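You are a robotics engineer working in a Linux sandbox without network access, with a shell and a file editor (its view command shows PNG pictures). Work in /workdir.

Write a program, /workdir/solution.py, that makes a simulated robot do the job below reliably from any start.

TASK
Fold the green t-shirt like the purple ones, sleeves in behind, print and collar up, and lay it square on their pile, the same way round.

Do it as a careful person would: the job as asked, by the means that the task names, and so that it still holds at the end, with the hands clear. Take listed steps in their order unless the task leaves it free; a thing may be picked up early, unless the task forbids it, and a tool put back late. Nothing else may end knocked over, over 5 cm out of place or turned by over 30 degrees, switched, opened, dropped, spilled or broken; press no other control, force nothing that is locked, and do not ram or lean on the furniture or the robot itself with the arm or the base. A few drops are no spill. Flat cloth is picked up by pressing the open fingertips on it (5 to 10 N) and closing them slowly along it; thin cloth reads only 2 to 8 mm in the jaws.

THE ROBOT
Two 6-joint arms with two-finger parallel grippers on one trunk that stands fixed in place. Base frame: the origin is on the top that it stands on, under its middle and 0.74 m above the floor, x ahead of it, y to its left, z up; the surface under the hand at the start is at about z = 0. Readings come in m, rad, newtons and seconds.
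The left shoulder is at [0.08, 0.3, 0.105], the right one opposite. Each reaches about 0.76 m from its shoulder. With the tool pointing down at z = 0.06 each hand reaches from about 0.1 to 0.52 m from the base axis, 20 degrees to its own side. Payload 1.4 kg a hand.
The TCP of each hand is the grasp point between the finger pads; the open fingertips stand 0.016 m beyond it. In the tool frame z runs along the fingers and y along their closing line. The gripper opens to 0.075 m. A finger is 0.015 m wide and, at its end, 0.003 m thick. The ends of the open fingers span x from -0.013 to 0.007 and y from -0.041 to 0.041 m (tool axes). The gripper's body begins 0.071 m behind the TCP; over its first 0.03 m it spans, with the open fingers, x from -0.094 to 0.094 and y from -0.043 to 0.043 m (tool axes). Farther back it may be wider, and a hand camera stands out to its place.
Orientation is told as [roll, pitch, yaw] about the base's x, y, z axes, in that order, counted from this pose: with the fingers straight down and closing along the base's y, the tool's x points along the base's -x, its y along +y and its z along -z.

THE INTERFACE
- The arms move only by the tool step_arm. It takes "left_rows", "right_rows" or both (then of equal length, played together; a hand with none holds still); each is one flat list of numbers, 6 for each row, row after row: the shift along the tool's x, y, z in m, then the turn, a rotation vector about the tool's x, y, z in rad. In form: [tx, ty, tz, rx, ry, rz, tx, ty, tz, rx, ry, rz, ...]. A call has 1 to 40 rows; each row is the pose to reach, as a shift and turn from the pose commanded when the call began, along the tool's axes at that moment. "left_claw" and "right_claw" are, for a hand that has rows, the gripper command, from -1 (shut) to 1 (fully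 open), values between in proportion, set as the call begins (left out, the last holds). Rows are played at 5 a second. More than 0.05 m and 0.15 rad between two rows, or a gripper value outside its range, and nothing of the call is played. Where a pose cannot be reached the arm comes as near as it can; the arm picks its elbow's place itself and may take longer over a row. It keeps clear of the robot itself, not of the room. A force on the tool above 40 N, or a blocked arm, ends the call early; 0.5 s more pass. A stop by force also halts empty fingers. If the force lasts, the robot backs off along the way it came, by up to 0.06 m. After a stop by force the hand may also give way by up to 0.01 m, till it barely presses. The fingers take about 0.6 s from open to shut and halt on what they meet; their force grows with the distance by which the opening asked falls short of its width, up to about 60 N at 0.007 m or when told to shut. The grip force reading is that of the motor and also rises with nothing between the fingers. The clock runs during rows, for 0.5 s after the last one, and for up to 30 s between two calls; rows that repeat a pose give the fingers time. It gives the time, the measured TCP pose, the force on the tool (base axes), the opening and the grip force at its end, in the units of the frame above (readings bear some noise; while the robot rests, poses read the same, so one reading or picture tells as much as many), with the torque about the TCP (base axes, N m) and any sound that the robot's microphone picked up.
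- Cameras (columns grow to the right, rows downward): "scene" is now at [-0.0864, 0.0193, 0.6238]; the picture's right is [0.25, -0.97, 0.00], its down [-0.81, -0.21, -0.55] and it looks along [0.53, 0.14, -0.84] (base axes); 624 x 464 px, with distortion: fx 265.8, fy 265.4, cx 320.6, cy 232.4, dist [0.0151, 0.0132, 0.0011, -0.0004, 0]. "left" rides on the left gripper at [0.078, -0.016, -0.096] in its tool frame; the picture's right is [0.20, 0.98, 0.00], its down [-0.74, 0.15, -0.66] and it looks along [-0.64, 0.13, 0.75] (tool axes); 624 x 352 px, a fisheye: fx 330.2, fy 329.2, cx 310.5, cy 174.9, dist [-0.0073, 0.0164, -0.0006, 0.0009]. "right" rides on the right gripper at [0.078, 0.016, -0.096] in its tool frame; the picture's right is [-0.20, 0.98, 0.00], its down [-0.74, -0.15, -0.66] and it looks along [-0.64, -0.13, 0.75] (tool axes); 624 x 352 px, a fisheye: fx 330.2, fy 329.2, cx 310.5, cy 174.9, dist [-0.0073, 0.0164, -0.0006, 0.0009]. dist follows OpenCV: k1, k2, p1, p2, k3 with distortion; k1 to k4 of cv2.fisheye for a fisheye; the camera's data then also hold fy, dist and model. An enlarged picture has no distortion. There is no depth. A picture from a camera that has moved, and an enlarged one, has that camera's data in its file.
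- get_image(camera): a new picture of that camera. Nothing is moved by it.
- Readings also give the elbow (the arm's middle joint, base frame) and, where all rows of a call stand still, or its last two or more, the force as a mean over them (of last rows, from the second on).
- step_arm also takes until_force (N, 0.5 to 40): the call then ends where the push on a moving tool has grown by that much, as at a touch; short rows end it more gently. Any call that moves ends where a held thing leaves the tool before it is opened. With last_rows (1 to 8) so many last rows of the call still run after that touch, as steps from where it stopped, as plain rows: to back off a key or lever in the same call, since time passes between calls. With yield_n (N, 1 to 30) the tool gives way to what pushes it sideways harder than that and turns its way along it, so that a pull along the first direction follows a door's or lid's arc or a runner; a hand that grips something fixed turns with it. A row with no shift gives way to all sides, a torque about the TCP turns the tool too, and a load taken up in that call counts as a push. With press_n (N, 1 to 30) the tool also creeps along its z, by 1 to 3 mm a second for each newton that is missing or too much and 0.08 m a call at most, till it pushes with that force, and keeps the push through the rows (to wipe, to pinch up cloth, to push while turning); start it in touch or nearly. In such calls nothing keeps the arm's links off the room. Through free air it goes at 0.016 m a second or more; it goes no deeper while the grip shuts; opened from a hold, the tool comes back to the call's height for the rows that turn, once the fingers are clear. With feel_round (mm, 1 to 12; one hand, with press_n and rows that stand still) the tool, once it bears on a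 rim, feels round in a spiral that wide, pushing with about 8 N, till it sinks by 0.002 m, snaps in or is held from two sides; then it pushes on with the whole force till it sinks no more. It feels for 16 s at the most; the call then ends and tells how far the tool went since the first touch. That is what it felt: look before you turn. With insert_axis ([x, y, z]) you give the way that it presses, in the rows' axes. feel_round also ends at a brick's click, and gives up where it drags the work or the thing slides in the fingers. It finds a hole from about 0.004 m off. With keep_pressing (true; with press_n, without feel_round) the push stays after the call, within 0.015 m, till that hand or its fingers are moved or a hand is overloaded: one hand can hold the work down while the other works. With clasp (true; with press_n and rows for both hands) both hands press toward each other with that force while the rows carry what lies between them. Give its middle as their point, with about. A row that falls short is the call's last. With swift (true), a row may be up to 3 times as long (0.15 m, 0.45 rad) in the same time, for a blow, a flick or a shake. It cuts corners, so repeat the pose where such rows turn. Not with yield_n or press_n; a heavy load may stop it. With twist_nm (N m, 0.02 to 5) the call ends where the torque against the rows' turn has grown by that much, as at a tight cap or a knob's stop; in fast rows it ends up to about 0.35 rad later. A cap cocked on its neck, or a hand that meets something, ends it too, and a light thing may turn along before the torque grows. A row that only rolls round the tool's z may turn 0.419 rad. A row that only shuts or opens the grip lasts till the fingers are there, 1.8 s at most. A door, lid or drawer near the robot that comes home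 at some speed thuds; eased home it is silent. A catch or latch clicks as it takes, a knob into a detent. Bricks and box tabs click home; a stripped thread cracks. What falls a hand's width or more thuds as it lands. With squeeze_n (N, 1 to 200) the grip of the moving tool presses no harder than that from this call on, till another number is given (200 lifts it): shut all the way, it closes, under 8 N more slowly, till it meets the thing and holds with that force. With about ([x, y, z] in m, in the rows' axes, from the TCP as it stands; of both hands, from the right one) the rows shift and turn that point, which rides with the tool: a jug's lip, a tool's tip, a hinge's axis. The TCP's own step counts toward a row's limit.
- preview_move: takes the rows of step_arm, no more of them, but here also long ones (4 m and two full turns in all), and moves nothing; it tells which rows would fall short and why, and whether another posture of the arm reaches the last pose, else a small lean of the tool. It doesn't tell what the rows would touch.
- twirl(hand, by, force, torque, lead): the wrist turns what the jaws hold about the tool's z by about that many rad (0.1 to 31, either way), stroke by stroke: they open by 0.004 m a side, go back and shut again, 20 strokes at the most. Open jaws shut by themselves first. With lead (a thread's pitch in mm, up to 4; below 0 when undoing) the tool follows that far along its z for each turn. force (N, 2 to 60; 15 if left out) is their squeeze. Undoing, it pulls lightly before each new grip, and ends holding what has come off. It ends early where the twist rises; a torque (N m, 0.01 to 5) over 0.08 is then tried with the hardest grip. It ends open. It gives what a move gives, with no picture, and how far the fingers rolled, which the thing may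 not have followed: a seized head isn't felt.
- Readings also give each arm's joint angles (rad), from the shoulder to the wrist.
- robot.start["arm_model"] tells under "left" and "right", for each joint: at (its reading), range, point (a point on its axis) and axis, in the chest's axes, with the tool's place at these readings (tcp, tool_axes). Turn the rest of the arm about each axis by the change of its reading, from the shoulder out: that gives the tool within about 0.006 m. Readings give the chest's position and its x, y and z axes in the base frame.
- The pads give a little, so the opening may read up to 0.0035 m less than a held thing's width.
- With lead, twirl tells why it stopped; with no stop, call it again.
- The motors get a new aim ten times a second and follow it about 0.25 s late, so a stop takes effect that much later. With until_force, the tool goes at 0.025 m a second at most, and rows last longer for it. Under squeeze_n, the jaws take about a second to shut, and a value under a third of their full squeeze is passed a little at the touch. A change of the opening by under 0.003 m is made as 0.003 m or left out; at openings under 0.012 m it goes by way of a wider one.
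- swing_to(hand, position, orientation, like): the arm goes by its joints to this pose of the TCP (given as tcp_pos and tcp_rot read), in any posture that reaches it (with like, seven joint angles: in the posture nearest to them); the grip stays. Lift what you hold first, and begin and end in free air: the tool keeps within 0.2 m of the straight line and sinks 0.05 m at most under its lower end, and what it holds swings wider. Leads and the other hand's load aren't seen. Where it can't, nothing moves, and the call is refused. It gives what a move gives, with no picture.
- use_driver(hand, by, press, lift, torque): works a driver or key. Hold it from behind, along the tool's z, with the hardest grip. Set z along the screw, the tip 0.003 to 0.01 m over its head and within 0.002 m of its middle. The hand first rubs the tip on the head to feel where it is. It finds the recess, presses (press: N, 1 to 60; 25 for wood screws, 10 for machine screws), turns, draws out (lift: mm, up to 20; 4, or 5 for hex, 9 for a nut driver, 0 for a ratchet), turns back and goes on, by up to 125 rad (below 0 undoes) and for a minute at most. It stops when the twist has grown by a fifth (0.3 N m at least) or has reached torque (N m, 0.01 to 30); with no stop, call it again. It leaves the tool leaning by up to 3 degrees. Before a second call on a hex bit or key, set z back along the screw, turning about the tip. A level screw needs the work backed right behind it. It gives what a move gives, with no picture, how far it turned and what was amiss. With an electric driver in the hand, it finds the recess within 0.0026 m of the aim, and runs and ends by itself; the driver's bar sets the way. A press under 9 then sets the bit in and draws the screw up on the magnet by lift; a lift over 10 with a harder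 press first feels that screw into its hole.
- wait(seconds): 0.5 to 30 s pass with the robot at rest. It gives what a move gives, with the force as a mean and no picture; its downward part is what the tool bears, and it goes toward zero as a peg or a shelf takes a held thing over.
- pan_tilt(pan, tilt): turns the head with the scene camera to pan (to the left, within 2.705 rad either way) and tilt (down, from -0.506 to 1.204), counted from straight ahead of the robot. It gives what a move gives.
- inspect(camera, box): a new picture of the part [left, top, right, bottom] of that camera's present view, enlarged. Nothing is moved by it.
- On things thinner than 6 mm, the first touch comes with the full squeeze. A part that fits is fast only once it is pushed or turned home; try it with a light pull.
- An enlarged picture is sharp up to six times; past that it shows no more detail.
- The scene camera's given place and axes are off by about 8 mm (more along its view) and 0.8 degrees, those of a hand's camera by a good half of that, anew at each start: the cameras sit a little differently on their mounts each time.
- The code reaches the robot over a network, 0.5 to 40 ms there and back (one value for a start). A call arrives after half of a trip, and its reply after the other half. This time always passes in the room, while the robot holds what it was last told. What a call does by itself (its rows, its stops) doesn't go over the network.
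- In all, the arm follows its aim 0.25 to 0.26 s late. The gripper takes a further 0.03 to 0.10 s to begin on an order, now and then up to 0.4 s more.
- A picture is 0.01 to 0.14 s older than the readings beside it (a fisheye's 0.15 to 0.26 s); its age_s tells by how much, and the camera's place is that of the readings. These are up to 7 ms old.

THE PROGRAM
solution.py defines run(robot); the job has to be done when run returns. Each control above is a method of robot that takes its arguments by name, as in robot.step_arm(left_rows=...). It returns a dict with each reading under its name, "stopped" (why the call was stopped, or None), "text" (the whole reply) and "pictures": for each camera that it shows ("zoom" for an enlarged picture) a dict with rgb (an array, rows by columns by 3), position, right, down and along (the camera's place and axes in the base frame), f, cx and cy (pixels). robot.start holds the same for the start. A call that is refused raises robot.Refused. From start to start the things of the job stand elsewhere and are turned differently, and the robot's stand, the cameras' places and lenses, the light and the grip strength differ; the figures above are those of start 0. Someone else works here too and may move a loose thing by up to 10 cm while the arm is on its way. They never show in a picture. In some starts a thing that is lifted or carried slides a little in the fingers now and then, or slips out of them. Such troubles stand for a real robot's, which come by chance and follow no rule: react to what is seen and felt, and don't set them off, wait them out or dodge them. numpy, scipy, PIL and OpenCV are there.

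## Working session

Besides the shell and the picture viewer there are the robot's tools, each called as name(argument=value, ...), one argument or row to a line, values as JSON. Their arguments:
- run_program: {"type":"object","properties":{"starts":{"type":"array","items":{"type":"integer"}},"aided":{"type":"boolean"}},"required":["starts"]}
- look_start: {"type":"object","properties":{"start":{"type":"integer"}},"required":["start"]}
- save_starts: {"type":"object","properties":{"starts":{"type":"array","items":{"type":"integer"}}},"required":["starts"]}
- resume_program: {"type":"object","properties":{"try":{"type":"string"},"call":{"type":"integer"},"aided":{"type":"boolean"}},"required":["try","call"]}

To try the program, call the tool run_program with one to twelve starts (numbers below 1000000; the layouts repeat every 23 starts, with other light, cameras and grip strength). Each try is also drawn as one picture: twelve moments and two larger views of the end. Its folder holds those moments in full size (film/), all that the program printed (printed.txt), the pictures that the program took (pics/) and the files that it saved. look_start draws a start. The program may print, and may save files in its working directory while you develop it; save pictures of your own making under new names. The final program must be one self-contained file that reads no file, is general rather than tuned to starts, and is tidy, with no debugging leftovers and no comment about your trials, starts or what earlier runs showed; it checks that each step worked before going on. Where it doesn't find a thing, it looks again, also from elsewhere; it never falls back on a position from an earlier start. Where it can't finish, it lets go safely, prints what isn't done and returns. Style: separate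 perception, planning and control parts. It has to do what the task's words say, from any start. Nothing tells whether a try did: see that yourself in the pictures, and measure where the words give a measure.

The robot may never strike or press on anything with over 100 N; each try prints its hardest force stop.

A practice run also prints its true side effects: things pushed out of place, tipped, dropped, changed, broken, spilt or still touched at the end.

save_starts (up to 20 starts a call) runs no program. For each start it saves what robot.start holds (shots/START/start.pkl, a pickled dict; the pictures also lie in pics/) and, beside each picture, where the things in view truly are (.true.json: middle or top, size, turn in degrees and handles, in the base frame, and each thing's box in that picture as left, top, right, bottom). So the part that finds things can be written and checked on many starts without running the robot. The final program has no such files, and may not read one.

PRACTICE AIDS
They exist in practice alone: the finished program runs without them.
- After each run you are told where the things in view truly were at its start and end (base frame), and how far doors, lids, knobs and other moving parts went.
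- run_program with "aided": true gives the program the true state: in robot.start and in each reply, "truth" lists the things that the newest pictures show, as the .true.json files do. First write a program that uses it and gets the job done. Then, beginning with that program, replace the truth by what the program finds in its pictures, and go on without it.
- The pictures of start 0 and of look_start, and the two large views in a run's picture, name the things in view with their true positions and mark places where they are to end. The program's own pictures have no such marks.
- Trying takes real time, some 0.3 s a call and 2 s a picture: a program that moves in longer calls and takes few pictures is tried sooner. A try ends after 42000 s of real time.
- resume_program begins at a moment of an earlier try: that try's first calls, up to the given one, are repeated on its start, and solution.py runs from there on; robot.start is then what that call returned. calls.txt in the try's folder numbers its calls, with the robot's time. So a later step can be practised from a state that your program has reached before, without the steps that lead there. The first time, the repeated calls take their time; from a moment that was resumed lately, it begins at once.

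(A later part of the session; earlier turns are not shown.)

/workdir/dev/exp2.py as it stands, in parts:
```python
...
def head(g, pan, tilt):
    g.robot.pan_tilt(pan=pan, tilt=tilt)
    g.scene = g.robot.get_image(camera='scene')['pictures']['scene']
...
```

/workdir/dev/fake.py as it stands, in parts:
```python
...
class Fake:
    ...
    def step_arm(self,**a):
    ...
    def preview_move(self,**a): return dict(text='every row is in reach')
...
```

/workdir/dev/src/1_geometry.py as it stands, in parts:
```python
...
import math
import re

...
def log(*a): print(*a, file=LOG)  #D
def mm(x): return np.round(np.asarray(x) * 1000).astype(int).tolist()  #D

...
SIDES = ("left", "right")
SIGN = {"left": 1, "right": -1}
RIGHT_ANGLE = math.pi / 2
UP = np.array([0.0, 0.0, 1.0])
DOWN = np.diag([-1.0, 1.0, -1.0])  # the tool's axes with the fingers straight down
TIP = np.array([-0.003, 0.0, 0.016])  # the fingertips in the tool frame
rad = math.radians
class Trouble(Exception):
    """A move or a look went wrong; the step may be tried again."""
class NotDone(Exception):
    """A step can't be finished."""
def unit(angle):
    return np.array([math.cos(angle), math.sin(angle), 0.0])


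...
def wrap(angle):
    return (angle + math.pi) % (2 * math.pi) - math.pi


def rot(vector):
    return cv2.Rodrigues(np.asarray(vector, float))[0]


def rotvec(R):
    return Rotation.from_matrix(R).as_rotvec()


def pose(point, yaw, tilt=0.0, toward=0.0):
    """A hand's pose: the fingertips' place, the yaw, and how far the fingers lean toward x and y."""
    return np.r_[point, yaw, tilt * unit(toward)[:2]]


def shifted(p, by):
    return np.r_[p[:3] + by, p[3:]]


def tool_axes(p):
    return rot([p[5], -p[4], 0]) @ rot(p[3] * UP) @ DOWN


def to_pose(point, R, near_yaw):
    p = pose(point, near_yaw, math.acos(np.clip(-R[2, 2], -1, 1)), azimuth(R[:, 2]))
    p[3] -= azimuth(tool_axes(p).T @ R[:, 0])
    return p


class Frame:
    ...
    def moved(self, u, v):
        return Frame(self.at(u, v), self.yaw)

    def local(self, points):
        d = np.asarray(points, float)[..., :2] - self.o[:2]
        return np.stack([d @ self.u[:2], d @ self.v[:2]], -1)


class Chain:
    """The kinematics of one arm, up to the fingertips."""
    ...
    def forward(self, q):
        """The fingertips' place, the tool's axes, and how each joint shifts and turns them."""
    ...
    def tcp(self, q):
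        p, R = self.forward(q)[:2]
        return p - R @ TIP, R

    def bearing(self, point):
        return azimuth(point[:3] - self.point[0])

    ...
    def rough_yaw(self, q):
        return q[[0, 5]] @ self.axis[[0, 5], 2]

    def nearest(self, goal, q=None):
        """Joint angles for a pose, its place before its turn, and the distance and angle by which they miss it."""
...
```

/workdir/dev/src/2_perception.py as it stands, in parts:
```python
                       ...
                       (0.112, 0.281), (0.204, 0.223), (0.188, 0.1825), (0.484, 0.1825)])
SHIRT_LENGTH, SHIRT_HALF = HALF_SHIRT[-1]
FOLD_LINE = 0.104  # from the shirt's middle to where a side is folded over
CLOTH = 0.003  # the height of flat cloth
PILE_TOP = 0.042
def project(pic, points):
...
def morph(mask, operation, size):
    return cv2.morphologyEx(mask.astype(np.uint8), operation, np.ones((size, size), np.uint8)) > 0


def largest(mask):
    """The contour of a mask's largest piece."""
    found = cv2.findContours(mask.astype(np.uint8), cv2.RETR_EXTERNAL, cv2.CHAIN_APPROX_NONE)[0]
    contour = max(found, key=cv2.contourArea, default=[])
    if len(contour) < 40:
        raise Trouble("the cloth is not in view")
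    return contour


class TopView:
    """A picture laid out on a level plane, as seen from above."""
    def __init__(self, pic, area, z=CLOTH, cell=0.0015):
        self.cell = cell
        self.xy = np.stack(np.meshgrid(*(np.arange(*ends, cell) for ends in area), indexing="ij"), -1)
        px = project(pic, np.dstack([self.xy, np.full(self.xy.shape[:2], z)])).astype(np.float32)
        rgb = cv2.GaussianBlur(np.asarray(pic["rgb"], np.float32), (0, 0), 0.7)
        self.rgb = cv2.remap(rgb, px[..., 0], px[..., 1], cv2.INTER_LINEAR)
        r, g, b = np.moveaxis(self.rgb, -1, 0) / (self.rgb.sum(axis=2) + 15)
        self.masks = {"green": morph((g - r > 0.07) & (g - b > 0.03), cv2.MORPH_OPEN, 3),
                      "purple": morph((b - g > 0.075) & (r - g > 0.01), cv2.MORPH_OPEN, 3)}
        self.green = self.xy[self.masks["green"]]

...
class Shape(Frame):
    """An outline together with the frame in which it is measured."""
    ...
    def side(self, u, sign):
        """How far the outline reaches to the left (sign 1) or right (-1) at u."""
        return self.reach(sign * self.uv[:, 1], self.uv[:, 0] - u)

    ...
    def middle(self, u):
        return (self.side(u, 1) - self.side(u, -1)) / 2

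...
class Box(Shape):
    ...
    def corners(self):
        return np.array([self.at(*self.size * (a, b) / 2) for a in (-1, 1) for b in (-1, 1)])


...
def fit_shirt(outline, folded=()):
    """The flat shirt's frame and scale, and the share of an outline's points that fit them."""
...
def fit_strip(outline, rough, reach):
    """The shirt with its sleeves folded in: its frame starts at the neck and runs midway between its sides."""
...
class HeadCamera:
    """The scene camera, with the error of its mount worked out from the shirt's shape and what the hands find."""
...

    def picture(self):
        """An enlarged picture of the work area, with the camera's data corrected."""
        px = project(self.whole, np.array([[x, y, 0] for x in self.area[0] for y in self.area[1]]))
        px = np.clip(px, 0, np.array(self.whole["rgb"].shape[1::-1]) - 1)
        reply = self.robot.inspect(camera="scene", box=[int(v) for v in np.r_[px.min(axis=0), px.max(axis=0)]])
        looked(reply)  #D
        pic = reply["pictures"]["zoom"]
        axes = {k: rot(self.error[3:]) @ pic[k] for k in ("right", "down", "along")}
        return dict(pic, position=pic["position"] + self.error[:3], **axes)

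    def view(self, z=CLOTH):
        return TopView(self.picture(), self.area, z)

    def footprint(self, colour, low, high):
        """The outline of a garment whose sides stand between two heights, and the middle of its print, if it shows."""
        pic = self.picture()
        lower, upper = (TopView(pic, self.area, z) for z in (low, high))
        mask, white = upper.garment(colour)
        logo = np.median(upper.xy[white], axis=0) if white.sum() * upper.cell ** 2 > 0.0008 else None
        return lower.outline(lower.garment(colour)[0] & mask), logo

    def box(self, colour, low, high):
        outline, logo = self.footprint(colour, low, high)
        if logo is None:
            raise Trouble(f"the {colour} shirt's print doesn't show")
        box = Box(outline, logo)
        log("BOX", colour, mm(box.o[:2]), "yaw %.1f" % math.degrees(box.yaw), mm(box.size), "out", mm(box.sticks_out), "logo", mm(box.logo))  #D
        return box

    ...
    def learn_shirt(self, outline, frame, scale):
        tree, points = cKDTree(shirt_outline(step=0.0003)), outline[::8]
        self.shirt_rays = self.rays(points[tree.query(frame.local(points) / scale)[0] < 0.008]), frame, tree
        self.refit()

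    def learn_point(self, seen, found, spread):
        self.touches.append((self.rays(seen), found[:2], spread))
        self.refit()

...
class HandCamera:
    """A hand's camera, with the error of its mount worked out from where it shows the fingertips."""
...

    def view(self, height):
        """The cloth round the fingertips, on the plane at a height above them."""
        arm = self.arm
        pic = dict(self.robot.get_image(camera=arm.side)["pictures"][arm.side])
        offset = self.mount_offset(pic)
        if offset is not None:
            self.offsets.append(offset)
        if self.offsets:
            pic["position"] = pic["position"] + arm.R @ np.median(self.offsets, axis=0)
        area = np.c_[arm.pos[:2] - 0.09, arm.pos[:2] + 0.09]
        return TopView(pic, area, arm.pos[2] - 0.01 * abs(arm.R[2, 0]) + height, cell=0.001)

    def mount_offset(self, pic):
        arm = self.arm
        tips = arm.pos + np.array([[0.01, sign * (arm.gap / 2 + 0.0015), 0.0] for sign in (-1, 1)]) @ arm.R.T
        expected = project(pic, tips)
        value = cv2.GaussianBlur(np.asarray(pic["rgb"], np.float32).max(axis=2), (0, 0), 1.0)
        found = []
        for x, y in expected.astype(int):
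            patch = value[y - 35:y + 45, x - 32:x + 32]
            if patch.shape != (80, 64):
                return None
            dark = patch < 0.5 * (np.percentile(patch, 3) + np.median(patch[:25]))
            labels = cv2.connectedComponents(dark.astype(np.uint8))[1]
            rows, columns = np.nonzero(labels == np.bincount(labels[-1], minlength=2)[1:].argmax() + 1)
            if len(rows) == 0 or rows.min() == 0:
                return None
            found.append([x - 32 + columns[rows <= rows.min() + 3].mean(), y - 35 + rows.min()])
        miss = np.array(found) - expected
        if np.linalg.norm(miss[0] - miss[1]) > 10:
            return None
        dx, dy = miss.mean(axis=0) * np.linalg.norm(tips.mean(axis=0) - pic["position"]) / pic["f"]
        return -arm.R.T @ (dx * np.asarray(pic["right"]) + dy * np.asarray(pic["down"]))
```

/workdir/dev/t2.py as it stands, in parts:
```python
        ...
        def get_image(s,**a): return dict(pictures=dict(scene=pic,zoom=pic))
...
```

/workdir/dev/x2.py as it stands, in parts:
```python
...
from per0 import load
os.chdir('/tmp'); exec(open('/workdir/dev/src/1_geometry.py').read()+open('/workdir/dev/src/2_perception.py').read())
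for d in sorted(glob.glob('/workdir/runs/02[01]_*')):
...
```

View /workdir/pics/m.png

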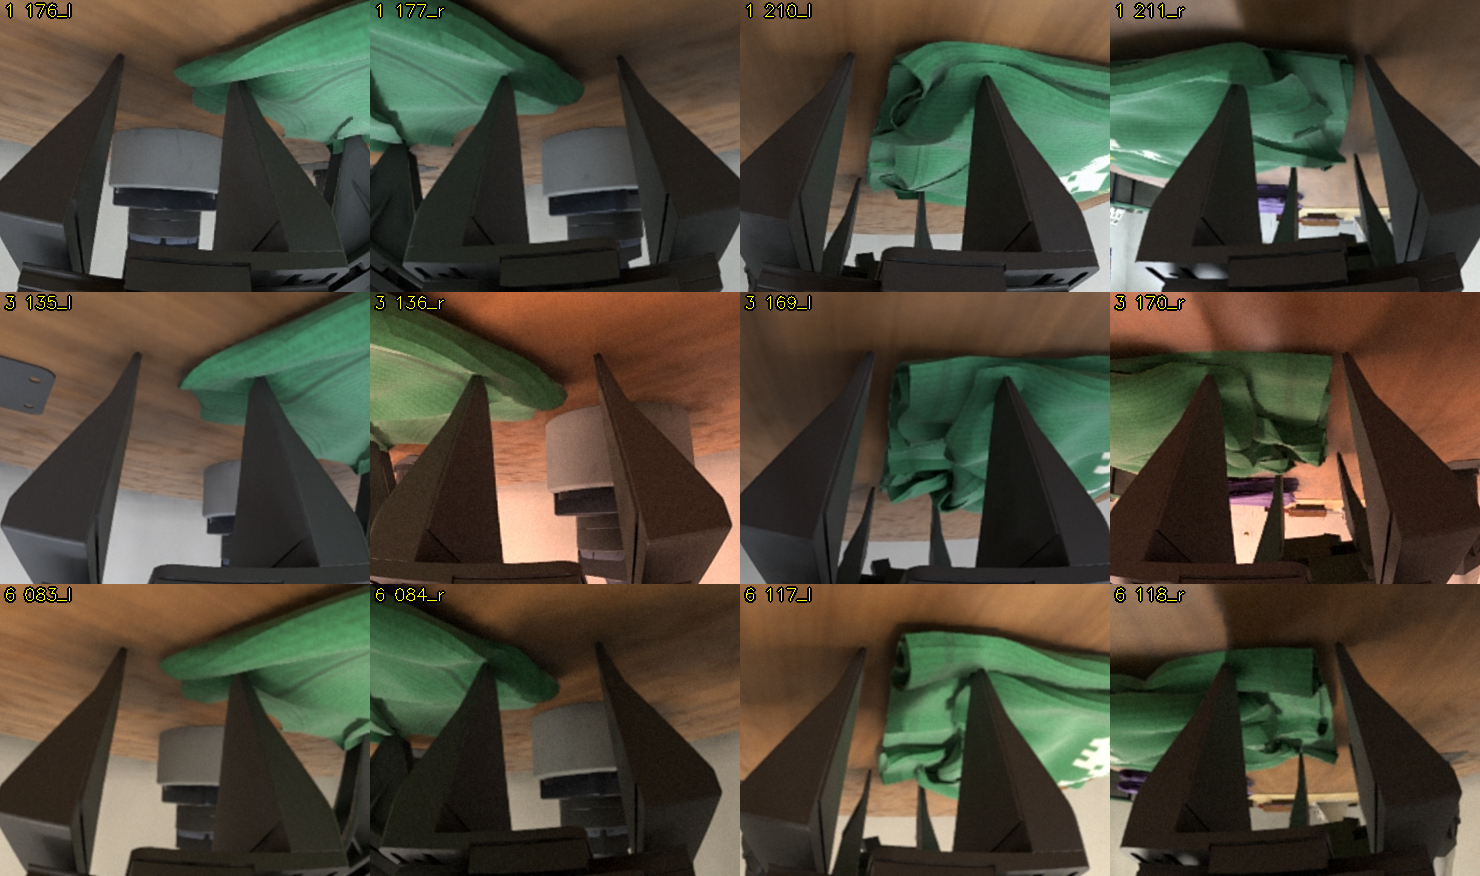

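```bash
cd /workdir/dev/src
python3 - <<'EOF'
s=open('2_perception.py').read()
s=s.replace('''def largest(mask):''','''def sample(pic, points):
    """The colours that a picture shows at a grid of points, and masks of the green and the purple ones."""
    px = project(pic, points).astype(np.float32)
    rgb = cv2.GaussianBlur(np.asarray(pic["rgb"], np.float32), (0, 0), 0.7)
    rgb = cv2.remap(rgb, px[..., 0], px[..., 1], cv2.INTER_LINEAR)
    r, g, b = np.moveaxis(rgb, -1, 0) / (rgb.sum(axis=2) + 15)
    return rgb, {"green": morph((g - r > 0.07) & (g - b > 0.03), cv2.MORPH_OPEN, 3),
                 "purple": morph((b - g > 0.075) & (r - g > 0.01), cv2.MORPH_OPEN, 3)}


def largest(mask):''')
a=s.index('        px = project(pic, np.dstack'); b=s.index('        self.green = self.xy')
s=s[:a]+'        self.rgb, self.masks = sample(pic, np.dstack([self.xy, np.full(self.xy.shape[:2], z)]))\n'+s[b:]
a=s.index('    def view(self, height):'); b=s.index('    def mount_offset')
s=s[:a]+'''    def picture(self):
        pic = dict(self.robot.get_image(camera=self.arm.side)["pictures"][self.arm.side])
        offset = self.mount_offset(pic)
        if offset is not None:
            self.offsets.append(offset)
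        if self.offsets:
            pic["position"] = pic["position"] + self.arm.R @ np.median(self.offsets, axis=0)
        log("WRIST", where(), self.arm.side, offset is None or mm(offset))  #D
        return pic

    def floor(self):
        """The height of the fingertips' lower edge."""
        return self.arm.pos[2] - 0.01 * abs(self.arm.R[2, 0])

    def view(self, height):
        """The cloth round the fingertips, on the plane at a height above them."""
        area = np.c_[self.arm.pos[:2] - 0.09, self.arm.pos[:2] + 0.09]
        return TopView(self.picture(), area, self.floor() + height, cell=0.001)

    def bite(self, direction):
        """How far the cloth reaches from one fingertip toward the other."""
        across = np.arange(0, self.arm.gap, 0.001)
        line = np.r_[self.arm.pos[:2], self.floor()] + np.outer(across - self.arm.gap / 2, direction)
        green = sample(self.picture(), line[:, None] + np.outer(np.arange(0.002, 0.016, 0.001), UP))[1]["green"]
        return across[green.any(axis=1)].max(initial=0.0)

'''+s[b:]
open('2_perception.py','w').write(s)
EOF
cat > 3_planning.py <<'EOF'
# ---------------------------------------------------------------------------------------------------- planning

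PARK = {"left": pose([0.30, 0.50, 0.16], 0.7, 0.25, 0.7), "right": pose([0.33, -0.38, 0.12], -0.25, 0.2, -0.25)}
HAND = np.array([(x, sign * y, z) for x, y, z in ((0.094, 0.03, -0.09), (0, 0.043, -0.071), (-0.094, 0.043, -0.071))
                 for sign in (1, -1)]) - TIP  # the corners of the hand's body, from the fingertips


class Grasp:
    """A pinch at an edge: the inner finger presses on the cloth, and the outer one sweeps the edge up against it."""

    def __init__(self, inner, out, bite, gap, thickness):
        self.inner, self.out, self.bite, self.gap, self.thickness = inner, out, bite, gap, thickness
        self.direction, self.turn = unit(out), None

    def at(self, height=0.0):
        return np.r_[self.inner + self.direction * self.gap / 2 + height * UP, self.turn]


def hand_clearance(p, pile):
    points = p[:3] + HAND @ tool_axes(p).T
    over_pile = np.all(np.abs(pile.local(points)) < pile.size / 2 + 0.022, axis=1)
    return (points[:, 2] - np.where(over_pile, PILE_TOP + CLOTH, 0.0)).min()


def orient(arm, grasp, near_yaw, near_tilt, pile, margin=0.02):
    """Give a grasp the turn of the hand, nearest to a wished one, with which the arm gets there."""
    chain, outward = arm.chain, unit(arm.chain.bearing(grasp.inner))
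    square = near_yaw + wrap(2 * (grasp.out + RIGHT_ANGLE - near_yaw)) / 2
    options = [(skew, tilt) for skew in np.arange(-4, 5) * 0.13 for tilt in np.arange(-0.64, 0.8, 0.08)]
    for skew, tilt in sorted(options, key=lambda o: 2 * abs(o[0]) + abs(o[1] - near_tilt)):
        yaw, grasp.direction = square + skew, unit(grasp.out + skew)
        outer_finger_lower = rot(0.06 * np.cross(UP, grasp.direction))
        grasp.turn = to_pose(grasp.inner, outer_finger_lower @ tool_axes(pose(grasp.inner, yaw, tilt, yaw)), yaw)[3:]
        if hand_clearance(grasp.at(), pile) < 0.008:
            continue
        q, _, turned = chain.nearest(shifted(grasp.at(), 0.008 * outward))
        if turned > 0.02 or q[2] < chain.LEAST_ELBOW + 0.1:
            continue
        way = [chain.nearest(shifted(grasp.at(h), -margin * outward), q)[0] for h in (0.07, 0.03, 0.0)]
        if arm.reaches([*np.linspace(arm.sent, way[0], 4)[1:-1], *way, arm.pushing(way[-1], 6)]):
            log("orient", arm.side, mm(grasp.at()[:3]), "yaw %.0f skew %.2f tilt %.2f" % (math.degrees(yaw), skew, tilt))  #D
            return grasp
    raise Trouble(f"the {arm.side} hand doesn't reach the cloth")


def arch(start, end, height, soft=0.012):
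    """Poses that carry an edge over a fold line and set it down straight."""
    t = np.linspace(0, math.pi, 2 * max(4, int(30 * np.linalg.norm((end - start)[:3]))) + 1)[1:]
    c, s = np.cos(t), np.abs(np.sin(t))
    pointed = (np.abs(c) ** 1.4 + s ** 1.4) ** (-1 / 1.4)
    over = np.outer((1 - pointed * c) / 2, (end - start)[:3] + soft * UP) + np.outer((height - soft / 2) * pointed * s, UP)
    points = np.vstack([start[:3] + over, np.linspace(end[:3] + soft * UP, end[:3], 4)])
    return list(np.c_[points, np.linspace(start[3:], end[3:], len(points) + 1)[1:]])


def turning(p, centre, to, angle):
    """Poses that turn a hand about an upright axis while that axis moves to another place."""
    n = max(1, math.ceil(abs(angle) / 0.11), math.ceil(np.linalg.norm(to - centre) / 0.01))
    path = []
    for t in np.arange(1, n + 1) / n:
        R = rot(angle * t * UP)
        path.append(np.r_[centre + (to - centre) * t + R @ (p[:3] - centre), p[3] + angle * t, R[:2, :2] @ p[4:]])
    return path


def mirrored(frame, half, u, z, twist, tilt, inward):
    """Both hands across a frame, each the mirror image of the other: twisted and leaning toward the middle."""
    return {s: pose(frame.at(u, sign * half, z), frame.yaw - sign * twist, tilt, frame.yaw - sign * inward)
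            for s, sign in SIGN.items()}


def pitched(frame, side, point, pitch, splay, twist=RIGHT_ANGLE):
    """A hand that closes along a frame's u, leans toward the other hand by splay and along u by pitch."""
    yaw = frame.yaw - SIGN[side] * twist
    return to_pose(point, rot(-pitch * frame.v) @ tool_axes(pose(point, yaw, splay, yaw)), yaw)


def abreast(right_chain, frame, half, u, z, left, right):
    """Both hands, pitched, on a line across a frame; drawn back as far as the right arm's reach asks."""
    for reach in np.arange(u, u - 0.1, -0.003):
        p = pitched(frame, "right", frame.at(reach, -half, z), *right)
        if right_chain.nearest(p)[1] < 0.0015:
            return {"left": pitched(frame, "left", frame.at(min(u, reach + 0.03), half, z), *left), "right": p}
    raise NotDone("the right hand doesn't reach the pile")


EOF
cat > 4_control.py <<'EOF'
# ----------------------------------------------------------------------------------------------------- control

class Arm:
    """One arm's readings, and joint aims that allow for its soft and sticky joints."""
    PLAY = np.array([0.005, 0.022, 0.016, 0.019, 0.015, 0.012])  # the angles by which friction holds the joints back
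    STIFFNESS = np.array([80.0, 80.0, 80.0, 10.0, 10.0, 10.0])

    def __init__(self, robot, side):
        self.robot, self.side = robot, side
        self.chain = Chain(robot.start["arm_model"][side], np.array(robot.start["chest position"]))
        self.read(robot.start)
        self.sent = self.q

    def read(self, reply):
        self.q = np.array(reply[self.side + "_joint angles"])[self.chain.live]
        self.R = Rotation.from_euler("xyz", reply[self.side + "_tcp_rot"]).as_matrix() @ DOWN
        self.pos = np.array(reply[self.side + "_tcp_pos"]) + self.R @ TIP
        self.pose = to_pose(self.pos, self.R, self.chain.rough_yaw(self.q))
        self.gap = reply[self.side + "_finger_gap"]

    def rows(self, aims):
        p0, R0 = self.chain.tcp(self.sent)
        return [float(v) for p, R in map(self.chain.tcp, aims) for v in np.r_[R0.T @ (p - p0), rotvec(R0.T @ R)]]

    def reaches(self, aims):
        return "fall short" not in self.robot.preview_move(**{self.side + "_rows": self.rows(aims)})["text"]

    def joints(self, path):
        qs = [self.q]
        for goal in path:
            qs.append(self.chain.nearest(goal, qs[-1])[0])
        return qs[1:]

    def pushing(self, q, force):
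        """The joint aim that makes the fingertips push down with a force from a posture."""
        give = self.chain.forward(q)[2] @ (-force * UP) / self.STIFFNESS
        return q + give + np.clip(3 * give, -self.PLAY, self.PLAY)

    def aims(self, wanted, push=0.0, hold=2):
        """Joint aims that lead the wanted angles by the joints' friction, and may end in a downward push."""
        lead = np.clip(self.sent - self.q, -self.PLAY, self.PLAY)
        aims = []
        for before, q in zip([self.q] + wanted, wanted):
            lead = np.clip(lead + 5 * (q - before), -self.PLAY, self.PLAY)
            aims.append(q + lead)
        if push:
            aims += [self.pushing(wanted[-1], push)] * hold
        return [np.clip(q, self.chain.range[:, 0] + 0.025, self.chain.range[:, 1] - 0.025) for q in aims]

    def swing(self, goal):
        """Go to a pose by the joints; after that the commanded pose is known again."""
        q = self.chain.nearest(goal)[0]
        p, R = self.chain.tcp(q)
        like = np.zeros(7)
        like[self.chain.live] = q
        reply = self.robot.swing_to(hand=self.side, position=p.tolist(), like=like.tolist(),
                                    orientation=Rotation.from_matrix(R @ DOWN).as_euler("xyz").tolist())
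        self.read(reply)
        self.sent = self.q if reply["stopped"] else q


class Rig:
    """Moves of one hand or of both in step."""
    ROW_TIME, WIDEST, EMPTY = 0.2, 0.075, 0.0005

    def __init__(self, robot):
        self.robot = robot
        self.arms = {s: Arm(robot, s) for s in SIDES}

    def play(self, aims, gap=None, **options):
        """Send joint aims as rows, split where a step would be too long."""
        rows = {s: [self.arms[s].sent] for s in aims}
        for goals in zip(*aims.values()):
            parts = 1
            for s, q in zip(aims, goals):
                (p0, R0), (p1, R1) = map(self.arms[s].chain.tcp, (rows[s][-1], q))
                parts = max(parts, np.linalg.norm(p1 - p0) / 0.047, np.linalg.norm(rotvec(R0.T @ R1)) / 0.14)
            for s, q in zip(aims, goals):
                rows[s] += list(np.linspace(rows[s][-1], q, math.ceil(parts) + 1)[1:])
        for first in range(1, max(map(len, rows.values())), 40):
            for s, qs in rows.items():
                options[s + "_rows"] = self.arms[s].rows(qs[first:first + 40])
                if gap is not None:
                    options[s + "_claw"] = 2 * min(gap / self.WIDEST, 1.0) - 1
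            reply = self.robot.step_arm(**options)
            short = max(map(float, re.findall(r"short by ([0-9.]+) m", reply["text"])), default=0.0)
            failure = reply["stopped"] or (short > 0.006 and "a hand fell short of its place")
            for s, arm in self.arms.items():
                arm.read(reply)
                if s in rows:
                    arm.sent = arm.q if failure else rows[s][first:first + 40][-1]
            played(self, reply, aims)  #D
            if failure:
                raise Trouble(failure)

    def follow(self, paths, push=0.0, **options):
        self.play({s: self.arms[s].aims(self.arms[s].joints(path), push) for s, path in paths.items()}, **options)

    def move(self, *keys, speed=0.22, **options):
        """Straight lines through keys, each of which gives a pose for the same hands."""
        paths = {s: [self.arms[s].pose] for s in keys[0]}
        for key in keys:
            change = np.array([key[s] - path[-1] for s, path in paths.items()])
            n = max(1, np.linalg.norm(change[:, :3], axis=1).max() / (speed * self.ROW_TIME),
                    np.linalg.norm(change[:, 3:], axis=1).max() / 0.13)
            for s, path in paths.items():
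                path += list(np.linspace(path[-1], key[s], math.ceil(n) + 1)[1:])
        self.follow({s: path[1:] for s, path in paths.items()}, **options)

    def raised(self, sides, height):
        return {s: shifted(self.arms[s].pose, height * UP) for s in sides}

    def park(self, sides=SIDES):
        self.move({s: PARK[s] for s in sides})

    def approach(self, grasps):
        self.move({s: g.at(0.09) for s, g in grasps.items()}, {s: g.at(0.045 + g.thickness) for s, g in grasps.items()},
                  gap=max(g.gap for g in grasps.values()), squeeze_n=200)

    def land(self, grasps, force):
        self.move({s: g.at(0.02 + g.thickness) for s, g in grasps.items()}, speed=0.07)
        self.move({s: g.at(0.001) for s, g in grasps.items()}, speed=0.028)
        self.play({s: self.arms[s].aims([self.arms[s].q], force) for s in grasps})

    def shut(self, grasps, force, lead=0.0):
        """Close the pressing fingers while the hands move so that the inner fingers stay where they stand."""
        aims = {}
        for s, g in grasps.items():
            arm = self.arms[s]
            aims[s] = arm.aims(arm.joints([np.r_[arm.pos - g.direction * (arm.gap / 2 + lead), g.turn]]), force, 4)[1:]
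        self.play(aims, gap=0.0, squeeze_n=60)
        log("PINCH", where(), [self.arms[s].gap for s in grasps])  #D
        self.check_held(grasps)

    def check_held(self, sides):
        if any(self.arms[s].gap < self.EMPTY for s in sides):
            raise Trouble("the fingers are empty")

    def release(self, sweeps):
        """Open the fingers and sweep them out of the cloth before they rise."""
        def swept(share, height):
            return {s: shifted(self.arms[s].pose, share * way + height * UP) for s, way in sweeps.items()}

        self.move(swept(0.4, 0.0), gap=0.026, squeeze_n=200)
        self.move(swept(0.7, 0.003), swept(1.0, 0.03), swept(1.0, 0.08), speed=0.12)

    def slide(self, poses, centre, to, angle):
        """Press the fingertips on the cloth, and turn and shift it on the table."""
        def above(height):
            return {s: shifted(p, height * UP) for s, p in poses.items()}

        self.move(above(0.08), above(0.045), gap=0.02, squeeze_n=200)
        self.move(above(0.028), speed=0.07)
        self.move(above(0.004), speed=0.03, push=3)
        self.follow({s: turning(shifted(p, (self.arms[s].pos[2] - 0.006) * UP), centre, to, angle)
                     for s, p in poses.items()})
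        self.move(self.raised(poses, 0.07), speed=0.12)

    def withdraw(self):
        """After a failure: set down what is held, let go, and take the hands out of the way."""
        def set_down():
            held = {s: np.r_[a.pos[:2], min(a.pos[2], PILE_TOP + 0.02), a.pose[3:]]
                    for s, a in self.arms.items() if a.gap < 0.012}
            if held:
                self.move(held, speed=0.1)

        def let_go():
            self.play({s: [a.sent] * 2 for s, a in self.arms.items()}, gap=0.035, squeeze_n=200)

        def rise():
            self.move({s: np.r_[a.pos[:2], max(a.pos[2], 0.13), a.pose[3:]] for s, a in self.arms.items()}, speed=0.12)

        for action in (set_down, let_go, rise, *(partial(self.arms[s].swing, PARK[s]) for s in SIDES[::-1])):
            with suppress(Trouble, self.robot.Refused):
                action()


EOF
cat > 5_job.py <<'EOF'
# --------------------------------------------------------------------------------------------------------- job

class Job:
    """The steps of the job. Each looks first, does what is still to do, and raises Trouble if that didn't work."""

    def __init__(self, robot):
        self.robot, self.rig = robot, Rig(robot)
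        self.arms = self.rig.arms
        self.hands = {s: HandCamera(robot, arm) for s, arm in self.arms.items()}
        self.head = self.shirt = self.pile = None
        self.folded = []

    def steps(self):
        sides = SIDES[::-1]
        return [("find the shirts", self.survey),
                *((f"fold the {s} sleeve in", partial(self.fold_sleeve, s)) for s in sides),
                *((f"fold the {s} side in", partial(self.fold_side, s)) for s in sides),
                ("fold the shirt in half", self.fold_in_half),
                ("turn it like the pile", self.turn_round),
                ("lay it on the pile", self.lay_on_pile),
                ("square it on the pile", self.check_result)]

    def survey(self, attempt):
        self.rig.park()
        self.head = HeadCamera(self.robot, pan=(0.1, -0.35, 0.55, 0.1)[attempt])
        outline = self.green_outline()
        frame, scale, share = fit_shirt(outline)
        if share < 0.5:
            raise Trouble("the green shirt doesn't lie flat and in full view")
        self.head.learn_shirt(outline, frame, scale)
        self.see_pile()

    def green_outline(self):
        view = self.head.view()
        return view.outline(view.masks["green"])

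    def see_pile(self):
        self.pile = self.head.box("purple", 0.008, 0.03)

    def see_packet(self, base=0.0):
        return self.head.box("green", base + 0.004, base + 0.016)

    def see_strip(self):
        strip = fit_strip(self.head.footprint("green", CLOTH, 0.01)[0], self.shirt, 0.3)
        log("STRIP", widths(strip))  #D
        return strip

    def pinch_tip(self, side, grasp, tilt, tip, toward, spread):
        """Pinch a corner of the cloth, guided by the hand's camera."""
        arm, grasps, found = self.arms[side], {side: grasp}, tip
        self.rig.approach({side: orient(arm, grasp, self.shirt.yaw, tilt, self.pile)})
        for tolerance in (0.006, 0.008, 0.012):
            self.rig.land(grasps, 7.0)
            seen = self.hands[side].view(grasp.thickness).tip(toward, found, 0.05)
            if seen is None:
                break
            grasp.inner, found = grasp.inner + seen - found, seen
            miss = np.linalg.norm((grasp.at() - arm.pose)[:2])
            log("tip", side, mm(found - tip), mm(miss))  #D
            if miss < tolerance:
                self.head.learn_point(tip, found, spread)
                return self.rig.shut(grasps, 7.0)
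            self.rig.move({side: np.r_[arm.pos + 0.018 * UP, grasp.turn]})
            if miss > 0.012:
                orient(arm, grasp, self.shirt.yaw, tilt, self.pile)
        raise Trouble("the corner is not where it was seen")

    def pinch_edges(self, grasps, force):
        """Pinch with both hands, once their cameras show the right length of cloth between the fingers."""
        self.rig.approach(grasps)
        landing = grasps
        for tolerance in (0.005, 0.007, 0.012):
            self.rig.land(landing, force)
            misses = {s: self.hands[s].bite(g.direction) - g.bite for s, g in landing.items()}
            log("BITE", where(), {s[0]: (mm(landing[s].bite), mm(m)) for s, m in misses.items()})  #D
            landing = {s: grasps[s] for s, miss in misses.items() if abs(miss) > tolerance]
            if not landing:
                return self.rig.shut(grasps, force, lead=0.006)
            for s, g in landing.items():
                g.inner = g.inner + g.direction * np.clip(misses[s], -0.015, 0.015)
            self.rig.move({s: np.r_[self.arms[s].pos + 0.022 * UP, g.turn] for s, g in landing.items()})
        raise Trouble("the edge is not where it was seen")

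    def between_hands(self, frame):
        """The middle between the hands in a frame, and half their distance."""
        left, right = (self.arms[s].pos for s in SIDES)
        return *frame.local((left + right) / 2), np.linalg.norm(left - right) / 2

    def fold_sleeve(self, side, attempt):
        sign, arm, view = SIGN[side], self.arms[side], self.head.view()
        self.shirt = shirt = fit_shirt(view.outline(view.masks["green"]), self.folded)[0]
        log("SHIRT", mm(shirt.o), "%.1f" % math.degrees(shirt.yaw))  #D
        toward = shirt.yaw + sign * rad(104)
        tip = view.tip(toward, shirt.at(0.1, sign * 0.22), 0.12)
        if tip is None:
            raise Trouble("the sleeve's end doesn't show")
        bite = 0.026 + 0.006 * attempt
        grasp = Grasp(tip + 0.004 * shirt.u - sign * bite * shirt.v, shirt.yaw + sign * RIGHT_ANGLE, bite,
                      0.035 + 0.003 * attempt, 0.002)
        self.pinch_tip(side, grasp, -0.1, tip, toward, 0.004 + 0.01 * attempt)
        flap = SLEEVE_END - bite - FOLD_LINE - V["roll"]
        end = arm.pos - sign * 2 * flap * shirt.v - V["slant"] * shirt.u + (0.014 if self.folded else 0.008) * UP
        self.rig.follow({side: arch(arm.pose, pose(end, shirt.yaw), flap)})
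        self.rig.release({side: -sign * 0.025 * shirt.v})
        self.rig.park([side])
        if Shape(self.green_outline(), shirt).side(0.12, sign) > FOLD_LINE + 0.04:
            raise Trouble("the sleeve still lies outside")
        self.folded.append(side)
        self.see_pile()

    def fold_side(self, side, attempt):
        sign, arm, view = SIGN[side], self.arms[side], self.head.view(0.005)
        self.shirt = strip = fit_strip(view.outline(view.masks["green"]), self.shirt, 0.24)
        toward = strip.yaw + sign * rad(70)
        tip = view.tip(toward, strip.at(SHIRT_LENGTH - 0.044, sign * 0.14), 0.1)
        if tip is None:
            raise Trouble("the hem's corner doesn't show")
        u, out = strip.local(tip) * [1, sign]
        log("HEM", side, mm([u, out]), widths(strip))  #D
        if out < FOLD_LINE + 0.014 or u > SHIRT_LENGTH - 0.009:
            return
        bite = 0.03 + 0.006 * attempt
        grasp = Grasp(tip - 0.005 * strip.u - sign * bite * strip.v, strip.yaw + sign * RIGHT_ANGLE, bite,
                      0.036 + 0.003 * attempt, CLOTH)
        self.pinch_tip(side, grasp, 0.2, tip, toward, 0.012)
        flap = SHIRT_HALF - bite - FOLD_LINE
        end = strip.at(SHIRT_LENGTH - 0.02, sign * (FOLD_LINE - flap - V["over"]), arm.pos[2] + 0.006)
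        self.rig.follow({side: arch(arm.pose, pose(end, strip.yaw, 0.3, strip.yaw), flap)})
        self.rig.release({side: -sign * 0.03 * strip.v})
        self.rig.park([side])
        if Shape(self.green_outline(), strip).side(SHIRT_LENGTH - 0.06, sign) > FOLD_LINE + 0.035:
            raise Trouble("the hem's corner still lies outside")

    def fold_in_half(self, attempt):
        strip, grasps, twist = self.see_strip(), {}, rad(145)
        if strip.end(0, 1) < SHIRT_LENGTH - 0.05:
            raise NotDone("the shirt no longer lies stretched out")
        self.rig.move(mirrored(strip, 0.13, 0.17, 0.1, rad(110), 0.5, rad(110)), speed=0.2)
        for s, sign in SIGN.items():
            edge = strip.side(0.035, sign)
            inner = strip.at(0.033 - strip.end(sign * (edge - 0.019), -1), sign * (edge - 0.028))
            grasp = Grasp(inner, strip.yaw + sign * (3 * RIGHT_ANGLE - twist), V["abite"] + 0.003 * attempt, 0.046, 0.005)
            grasps[s] = orient(self.arms[s], grasp, strip.yaw - sign * twist, 0.56, self.pile, margin=0.004)
        self.pinch_edges(grasps, 6.0)
        held, v, half = self.between_hands(strip)
        log("SPAN", mm([held, v, half]))  #D
        half, twist, high = half + V["ataut"], rad(35), V["az"]
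        peel = ((0.04, 0.035, rad(135), 0.56, rad(140)), (0.075, 0.07, rad(100), 0.52, rad(125)),
                (0.13, high, rad(65), 0.45, rad(115)), (0.25, high, twist, 0.45, rad(95)))
        self.rig.move(*(mirrored(strip.moved(0, v), half, *key) for key in peel), speed=0.12)
        self.rig.check_held(SIDES)
        green = strip.local(self.head.view().green)
        ends = sorted(green[np.abs(green[:, 1] - k) < 0.005, 0].max(initial=0) for k in np.linspace(-0.08, 0.08, 9))
        length = np.clip(ends[-3], SHIRT_LENGTH - 0.02, SHIRT_LENGTH + 0.02)
        hem, end = strip.moved(length, v + strip.middle(SHIRT_LENGTH - 0.04) / 2), -V["short"]
        log("ENDS", mm(ends))  #D
        lay = ((-0.13, high, twist, 0.45, 1.2), (end - 0.02, 0.07, twist, 0.5, 0.9),
               (end + V["past"], 0.045, twist, 0.5, 0.8), (end, 0.024, twist, 0.5, 0.8))
        self.rig.move(*(mirrored(hem, half, *key) for key in lay), speed=0.15)
        log("LAID", mm(self.between_hands(hem)))  #D
        self.rig.release({s: V["bsweep"] * unit(hem.yaw + sign * (RIGHT_ANGLE - twist)) for s, sign in SIGN.items()})
        self.rig.park()
        if self.see_packet().length > SHIRT_LENGTH / 2 + 0.05:
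            raise NotDone("the collar didn't come to lie on the hem")

    def turn_round(self, attempt):
        place = np.array([0.33, min(0.0, self.pile.o[1] - 0.33), 0.0])
        for _ in range(5):
            packet = self.see_packet()
            angle = wrap(-packet.yaw - RIGHT_ANGLE) + RIGHT_ANGLE
            if abs(angle) < rad(10) and np.linalg.norm(packet.o - place) < 0.04:
                return
            angle = angle / math.ceil(abs(angle) / rad(110)) * 1.02
            yaw = wrap(4 * (packet.yaw + angle / 2 - rad(45))) / 4 + rad(45) - angle / 2
            diagonal = yaw + rad(45)
            self.rig.slide({s: pose(packet.o + sign * 0.1 * unit(diagonal), yaw - rad(45), -sign * 0.15, diagonal)
                            for s, sign in SIGN.items()}, packet.o, place, angle)
            self.rig.park()
        raise NotDone("the folded shirt doesn't follow the fingers")

    def lay_on_pile(self, attempt):
        self.see_pile()
        packet, pile, grasps = self.see_packet(), self.pile, {}
        top_short = np.clip(packet.logo[0] - PRINT_TO_NECK + packet.length / 2 - 0.014, 0.0, 0.02)
        bite = V["tbite"] + top_short + 0.005 * attempt
        for s, sign in SIGN.items():
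            v = sign * V["tv"]
            grasps[s] = Grasp(packet.at(bite - packet.end(v, -1), v), packet.yaw + math.pi, bite, bite + 0.01, 0.009)
            grasps[s].turn = pitched(packet, s, packet.o, 0.1, 0.47 - sign * 0.09)[3:]
        self.pinch_edges(grasps, 7.0)
        held, v, half = self.between_hands(packet)
        log("SPAN", mm([held, v, half]))  #D
        hanging = packet.length / 2 - held
        high, low = PILE_TOP + hanging, PILE_TOP + 0.022

        def key(frame, *place):
            return abreast(self.arms["right"].chain, frame.moved(0, v), half + V["taut"], *place)

        self.rig.move(key(packet, held + 0.01, 0.06, (0.1, 0.42), (0.1, 0.55)), speed=0.12)
        peek(self, "lifted")  #D
        self.rig.move(key(packet, held + 0.07, 0.15, (0.2, 0.45), (0.2, 0.55)),
                      key(packet, held + 0.17, high + 0.04, (0.6, 0.45), (0.6, 0.6)), speed=0.15)
        peek(self, "hang")  #D
        self.rig.check_held(SIDES)
        far, near, twist = V["far"], V["near"] - hanging, rad(70)
        steep, flat = ((1.2, 0.3), (1.2, 0.85)), ((0.5, 0.12, twist), (0.85, 0.85))
        self.rig.move(key(pile, -0.03, high + 0.04, *steep), key(pile, far, high + 0.025, *steep), speed=0.15)
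        self.rig.move(key(pile, far, high - 0.025, *steep), speed=0.1)
        self.rig.move(key(pile, (far + near) / 2, (high + low) / 2 + 0.02, (1.0, 0.2, twist), (1.1, 0.85)),
                      key(pile, near + 0.008, low + 0.03, *flat), key(pile, near, low, *flat), speed=0.12)
        peek(self, "draped")  #D
        left, right = (np.r_[self.arms[s].pos[:2], low] for s in SIDES)

        def swept(share, height):
            return {"left": pitched(pile, "left", left - 0.04 * share * pile.u + height * UP, 0.5 - 0.3 * share, 0.12, twist),
                    "right": pitched(pile, "right", right - share * (0.035 * pile.u + 0.02 * pile.v) + height * UP,
                                     0.85 - 0.3 * share, 0.85)}

        self.rig.move(swept(0.1, 0.0), gap=0.024, squeeze_n=200)
        self.rig.move(swept(1.0, 0.0), swept(1.2, 0.03), swept(1.0, 0.08), speed=0.12)
        self.rig.move({"right": pose([0.35, -0.05, 0.16], 1.0, 0.5, 0.7)})

    def check_result(self, attempt):
        self.rig.move({"left": pose([0.22, 0.58, 0.18], 0.3, 0.25, 1.0), "right": PARK["right"]})
        packet = self.see_packet(PILE_TOP)
        off = np.abs(self.pile.local(packet.corners()) - self.pile.local(self.pile.corners())).max()
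        log("RESULT", mm(self.pile.local(packet.o)), "%.1f" % math.degrees(packet.yaw - self.pile.yaw), mm(packet.size), "off", mm(off), "out", mm(packet.sticks_out))  #D
        if off > 0.025 or np.abs(packet.size - self.pile.size).max() > 0.025 or packet.sticks_out > 0.015:
            raise NotDone(f"its corners lie up to {off * 100:.1f} cm off the pile's, "
                          f"and cloth sticks out by {packet.sticks_out * 100:.1f} cm")


def perform(job, step, tries=4):
    """Do a step, again after trouble; gives None, or why it couldn't be done."""
    for attempt in range(tries):
        try:
            return step(attempt)
        except (Trouble, NotDone, job.robot.Refused) as failure:
            log("FAIL", attempt, repr(failure))  #D
            job.rig.withdraw()
            if isinstance(failure, NotDone) or attempt == tries - 1:
                return failure


def run(robot):
    job = Job(robot)
    steps = job.steps()
    for k, (_, step) in enumerate(steps):
        failure = perform(job, step)
        if failure:
            print(f"Not done: {'; '.join(name for name, _ in steps[k:])} ({failure}).")
            return
    print("The green shirt lies folded on the pile.")
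EOF
sed -i 's/^import re$/import re\nfrom contextlib import suppress\nfrom functools import partial/' 1_geometry.py
sed -i 's/^SHIRT_LENGTH, SHIRT_HALF = HALF_SHIRT\[-1\]$/SHIRT_LENGTH, SHIRT_HALF = HALF_SHIRT[-1]\nSLEEVE_END = HALF_SHIRT[:, 1].max()\nPRINT_TO_NECK = 0.155/' 2_perception.py
cat > ../dbg.py <<'EOF'

import sys, traceback
NECKS = [(0.088,0.047),(0.106,0.025),(0.093,-0.005),(0.077,0.047),(0.081,-0.033),(0.101,0.018),(0.084,0.036),(0.081,0.028),(0.092,0.043),(0.094,0.024),(0.144,-0.384),(0.102,-0.05),(0.087,-0.013),(0.084,0.043),(0.075,-0.033),(0.094,0.059),(0.094,0.014),(0.093,-0.028),(0.087,0.073),(0.088,-0.01),(0.088,0.063),(0.078,-0.027),(0.099,0.03)]
TAG = [None]
def stack():
    f, out = sys._getframe(1), []
    while f: out.append(f.f_code.co_name); f = f.f_back
    return out[:out.index("perform")] if "perform" in out else out[:4]
def where(): return TAG[0] or stack()[-1]
def looked(reply):
    T = reply.get("truth", []); t = [t for t in T if "green" in t["name"]]
    t = t[0] if t else dict(own_corners=[], neck=0, top_z=0, lies_open=0, centre=0)
    log("LOOK", "pile" if "see_pile" in stack() else where(), "own", mm(t["own_corners"]), "neck", t["neck"], "top", t["top_z"], "open", t["lies_open"], "centre", t["centre"], "size", t.get("size"),
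        "purple", [(mm(t["centre"][:2]), t["yaw"] - 90) for t in T if "purple" in t["name"]])
def peek(job, tag):
    if tag in V.get("peek", ""): TAG[0] = tag; job.head.picture(); TAG[0] = None
def widths(S):
    try: return [(mm(S.side(u, 1)), mm(S.side(u, -1))) for u in np.arange(0.04, 0.48, 0.07)]
    except Trouble: return None
def played(rig, r, aims):
    extra = [l for l in r['text'].split('\n') if not (l.startswith(('left_', 'right_', 'chest', 'head', 'clock')) or 'joints allow' in l)]
    names = [n for n in stack() if n not in ("play", "played", "follow", "move")]
    log(" ", names[-1], names[0], 't=%.1f' % r['clock'], r['stopped'] or '', *['| %s %s F %s gap %.4f' % (s[0], mm(rig.arms[s].pos), r[s + '_ft_force'], r[s + '_finger_gap']) for s in aims], *extra)
real_run = run
def run(robot):
    t = [t for t in robot.start.get("truth", []) if "green" in t["name"]]
    k = int(np.argmin([np.linalg.norm(np.array(t[0]["neck"][:2]) - x) for x in NECKS])) if t else None
    if k is not None: V.update(variant(k))
    log("V", k, V)
    try: real_run(robot)
    except Exception as e: log(traceback.format_exc()); print("ERR", repr(e)[:120])
EOF
cat > ../var.py <<'EOF'
V = dict(roll=0.009, slant=0.0, over=0.01, abite=0.03, ataut=0.005, az=0.105, short=0.027, past=0.01, bsweep=0.025,
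         tbite=0.04, tv=0.076, taut=0.003, far=0.105, near=0.11, peek="lifted hang")
def variant(k): return dict(slant=(0.0, 0.015)[k % 2])
EOF
cat > ../build.sh <<'EOF'
# build.sh [final]
cd /workdir/dev
if [ "$1" = final ]; then cat src/*.py | grep -v '  #D$' > ../solution.py; else cat src/*.py var.py dbg.py $1 > ../solution.py; fi
python3 -m py_compile ../solution.py; wc -l ../solution.py
EOF
cd ..; tail -c 200 src/1_geometry.py | od -c | tail -3; bash build.sh; python3 --version
```

```text
0000260   p   .   l   i   n   a   l   g   .   n   o   r   m   (   t   u
0000300   r   n   e   d   )  \n  \n  \n
0000310
1012 ../solution.py
Python 3.13.15  File "../solution.py", line 801
    landing = {s: grasps[s] for s, miss in misses.items() if abs(miss) > tolerance]
                                                                                  ^
SyntaxError: closing parenthesis ']' does not match opening parenthesis '{'
```

```bash
cd /workdir/dev
python3 - <<'EOF'
s=open('src/5_job.py').read()
s=s.replace("if abs(miss) > tolerance]","if abs(miss) > tolerance}")
s=s.replace('''            yaw = wrap(4 * (packet.yaw + angle / 2 - rad(45))) / 4 + rad(45) - angle / 2
            diagonal = yaw + rad(45)
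            self.rig.slide({s: pose(packet.o + sign * 0.1 * unit(diagonal), yaw - rad(45), -sign * 0.15, diagonal)''','''            diagonal = wrap(4 * (packet.yaw + angle / 2 - rad(45))) / 4 + RIGHT_ANGLE - angle / 2
            self.rig.slide({s: pose(packet.o + sign * 0.1 * unit(diagonal), diagonal - RIGHT_ANGLE, -sign * 0.15, diagonal)''')
open('src/5_job.py','w').write(s)
EOF
bash build.sh; python3 -m pyflakes ../solution.py 2>&1 | head
```

```text
1011 ../solution.py
python3.13: No module named pyflakes
```

run_program(
  starts=[26,29],
  aided=true,
)

```text
start 26: the program ran to its end; ended at 197 s after 318 calls; force stops 0; side effects: none; picture: runs/022_start26/film.png
truly, at the start (base frame, m): green t-shirt middle [0.299, 0.016, 0.002], its own corners (two of the hem, then the upper outer ends) [[0.581, 0.161, 0.002], [0.531, -0.2, 0.003], [0.136, -0.238, 0.003], [0.211, 0.306, 0.003]], the middle of its top edge [0.077, 0.047, 0.002], 100% lying open; folded purple t-shirt middle [0.432, 0.361, 0.031], turned 83.0 degrees; folded purple t-shirt middle [0.425, 0.356, 0.01], turned 80.0 degrees
truly, at the end (base frame, m): green t-shirt middle [0.444, 0.37, 0.055], its own corners (two of the hem, then the upper outer ends) [[0.327, 0.348, 0.057], [0.328, 0.42, 0.057], [0.436, 0.338, 0.05], [0.502, 0.31, 0.05]], the middle of its top edge [0.322, 0.377, 0.051], 28% lying open; folded purple t-shirt middle [0.431, 0.36, 0.031], turned 83.0 degrees; folded purple t-shirt middle [0.425, 0.355, 0.01], turned 80.0 degrees
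Not done: square it on the pile (its corners lie up to 2.9 cm off the pile's, and cloth sticks out by 1.5 cm).

start 29: the program ran to its end; ended at 202 s after 166 calls; force stops 0; side effects: none; picture: runs/022_start29/film.png
truly, at the start (base frame, m): green t-shirt middle [0.306, 0.006, 0.002], its own corners (two of the hem, then the upper outer ends) [[0.588, 0.153, 0.002], [0.539, -0.209, 0.003], [0.143, -0.249, 0.003], [0.216, 0.296, 0.003]], the middle of its top edge [0.084, 0.036, 0.002], 100% lying open; folded purple t-shirt middle [0.489, 0.35, 0.031], turned 86.0 degrees; folded purple t-shirt middle [0.483, 0.344, 0.01], turned 84.0 degrees
truly, at the end (base frame, m): green t-shirt middle [0.522, 0.367, 0.059], its own corners (two of the hem, then the upper outer ends) [[0.514, 0.463, 0.019], [0.404, 0.414, 0.053], [0.525, 0.33, 0.065], [0.545, 0.297, 0.063]], the middle of its top edge [0.399, 0.364, 0.043], 27% lying open; folded purple t-shirt middle [0.486, 0.348, 0.031], turned 86.0 degrees; folded purple t-shirt middle [0.481, 0.342, 0.01], turned 83.0 degrees
Not done: square it on the pile (its corners lie up to 2.9 cm off the pile's, and cloth sticks out by 1.8 cm).
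```

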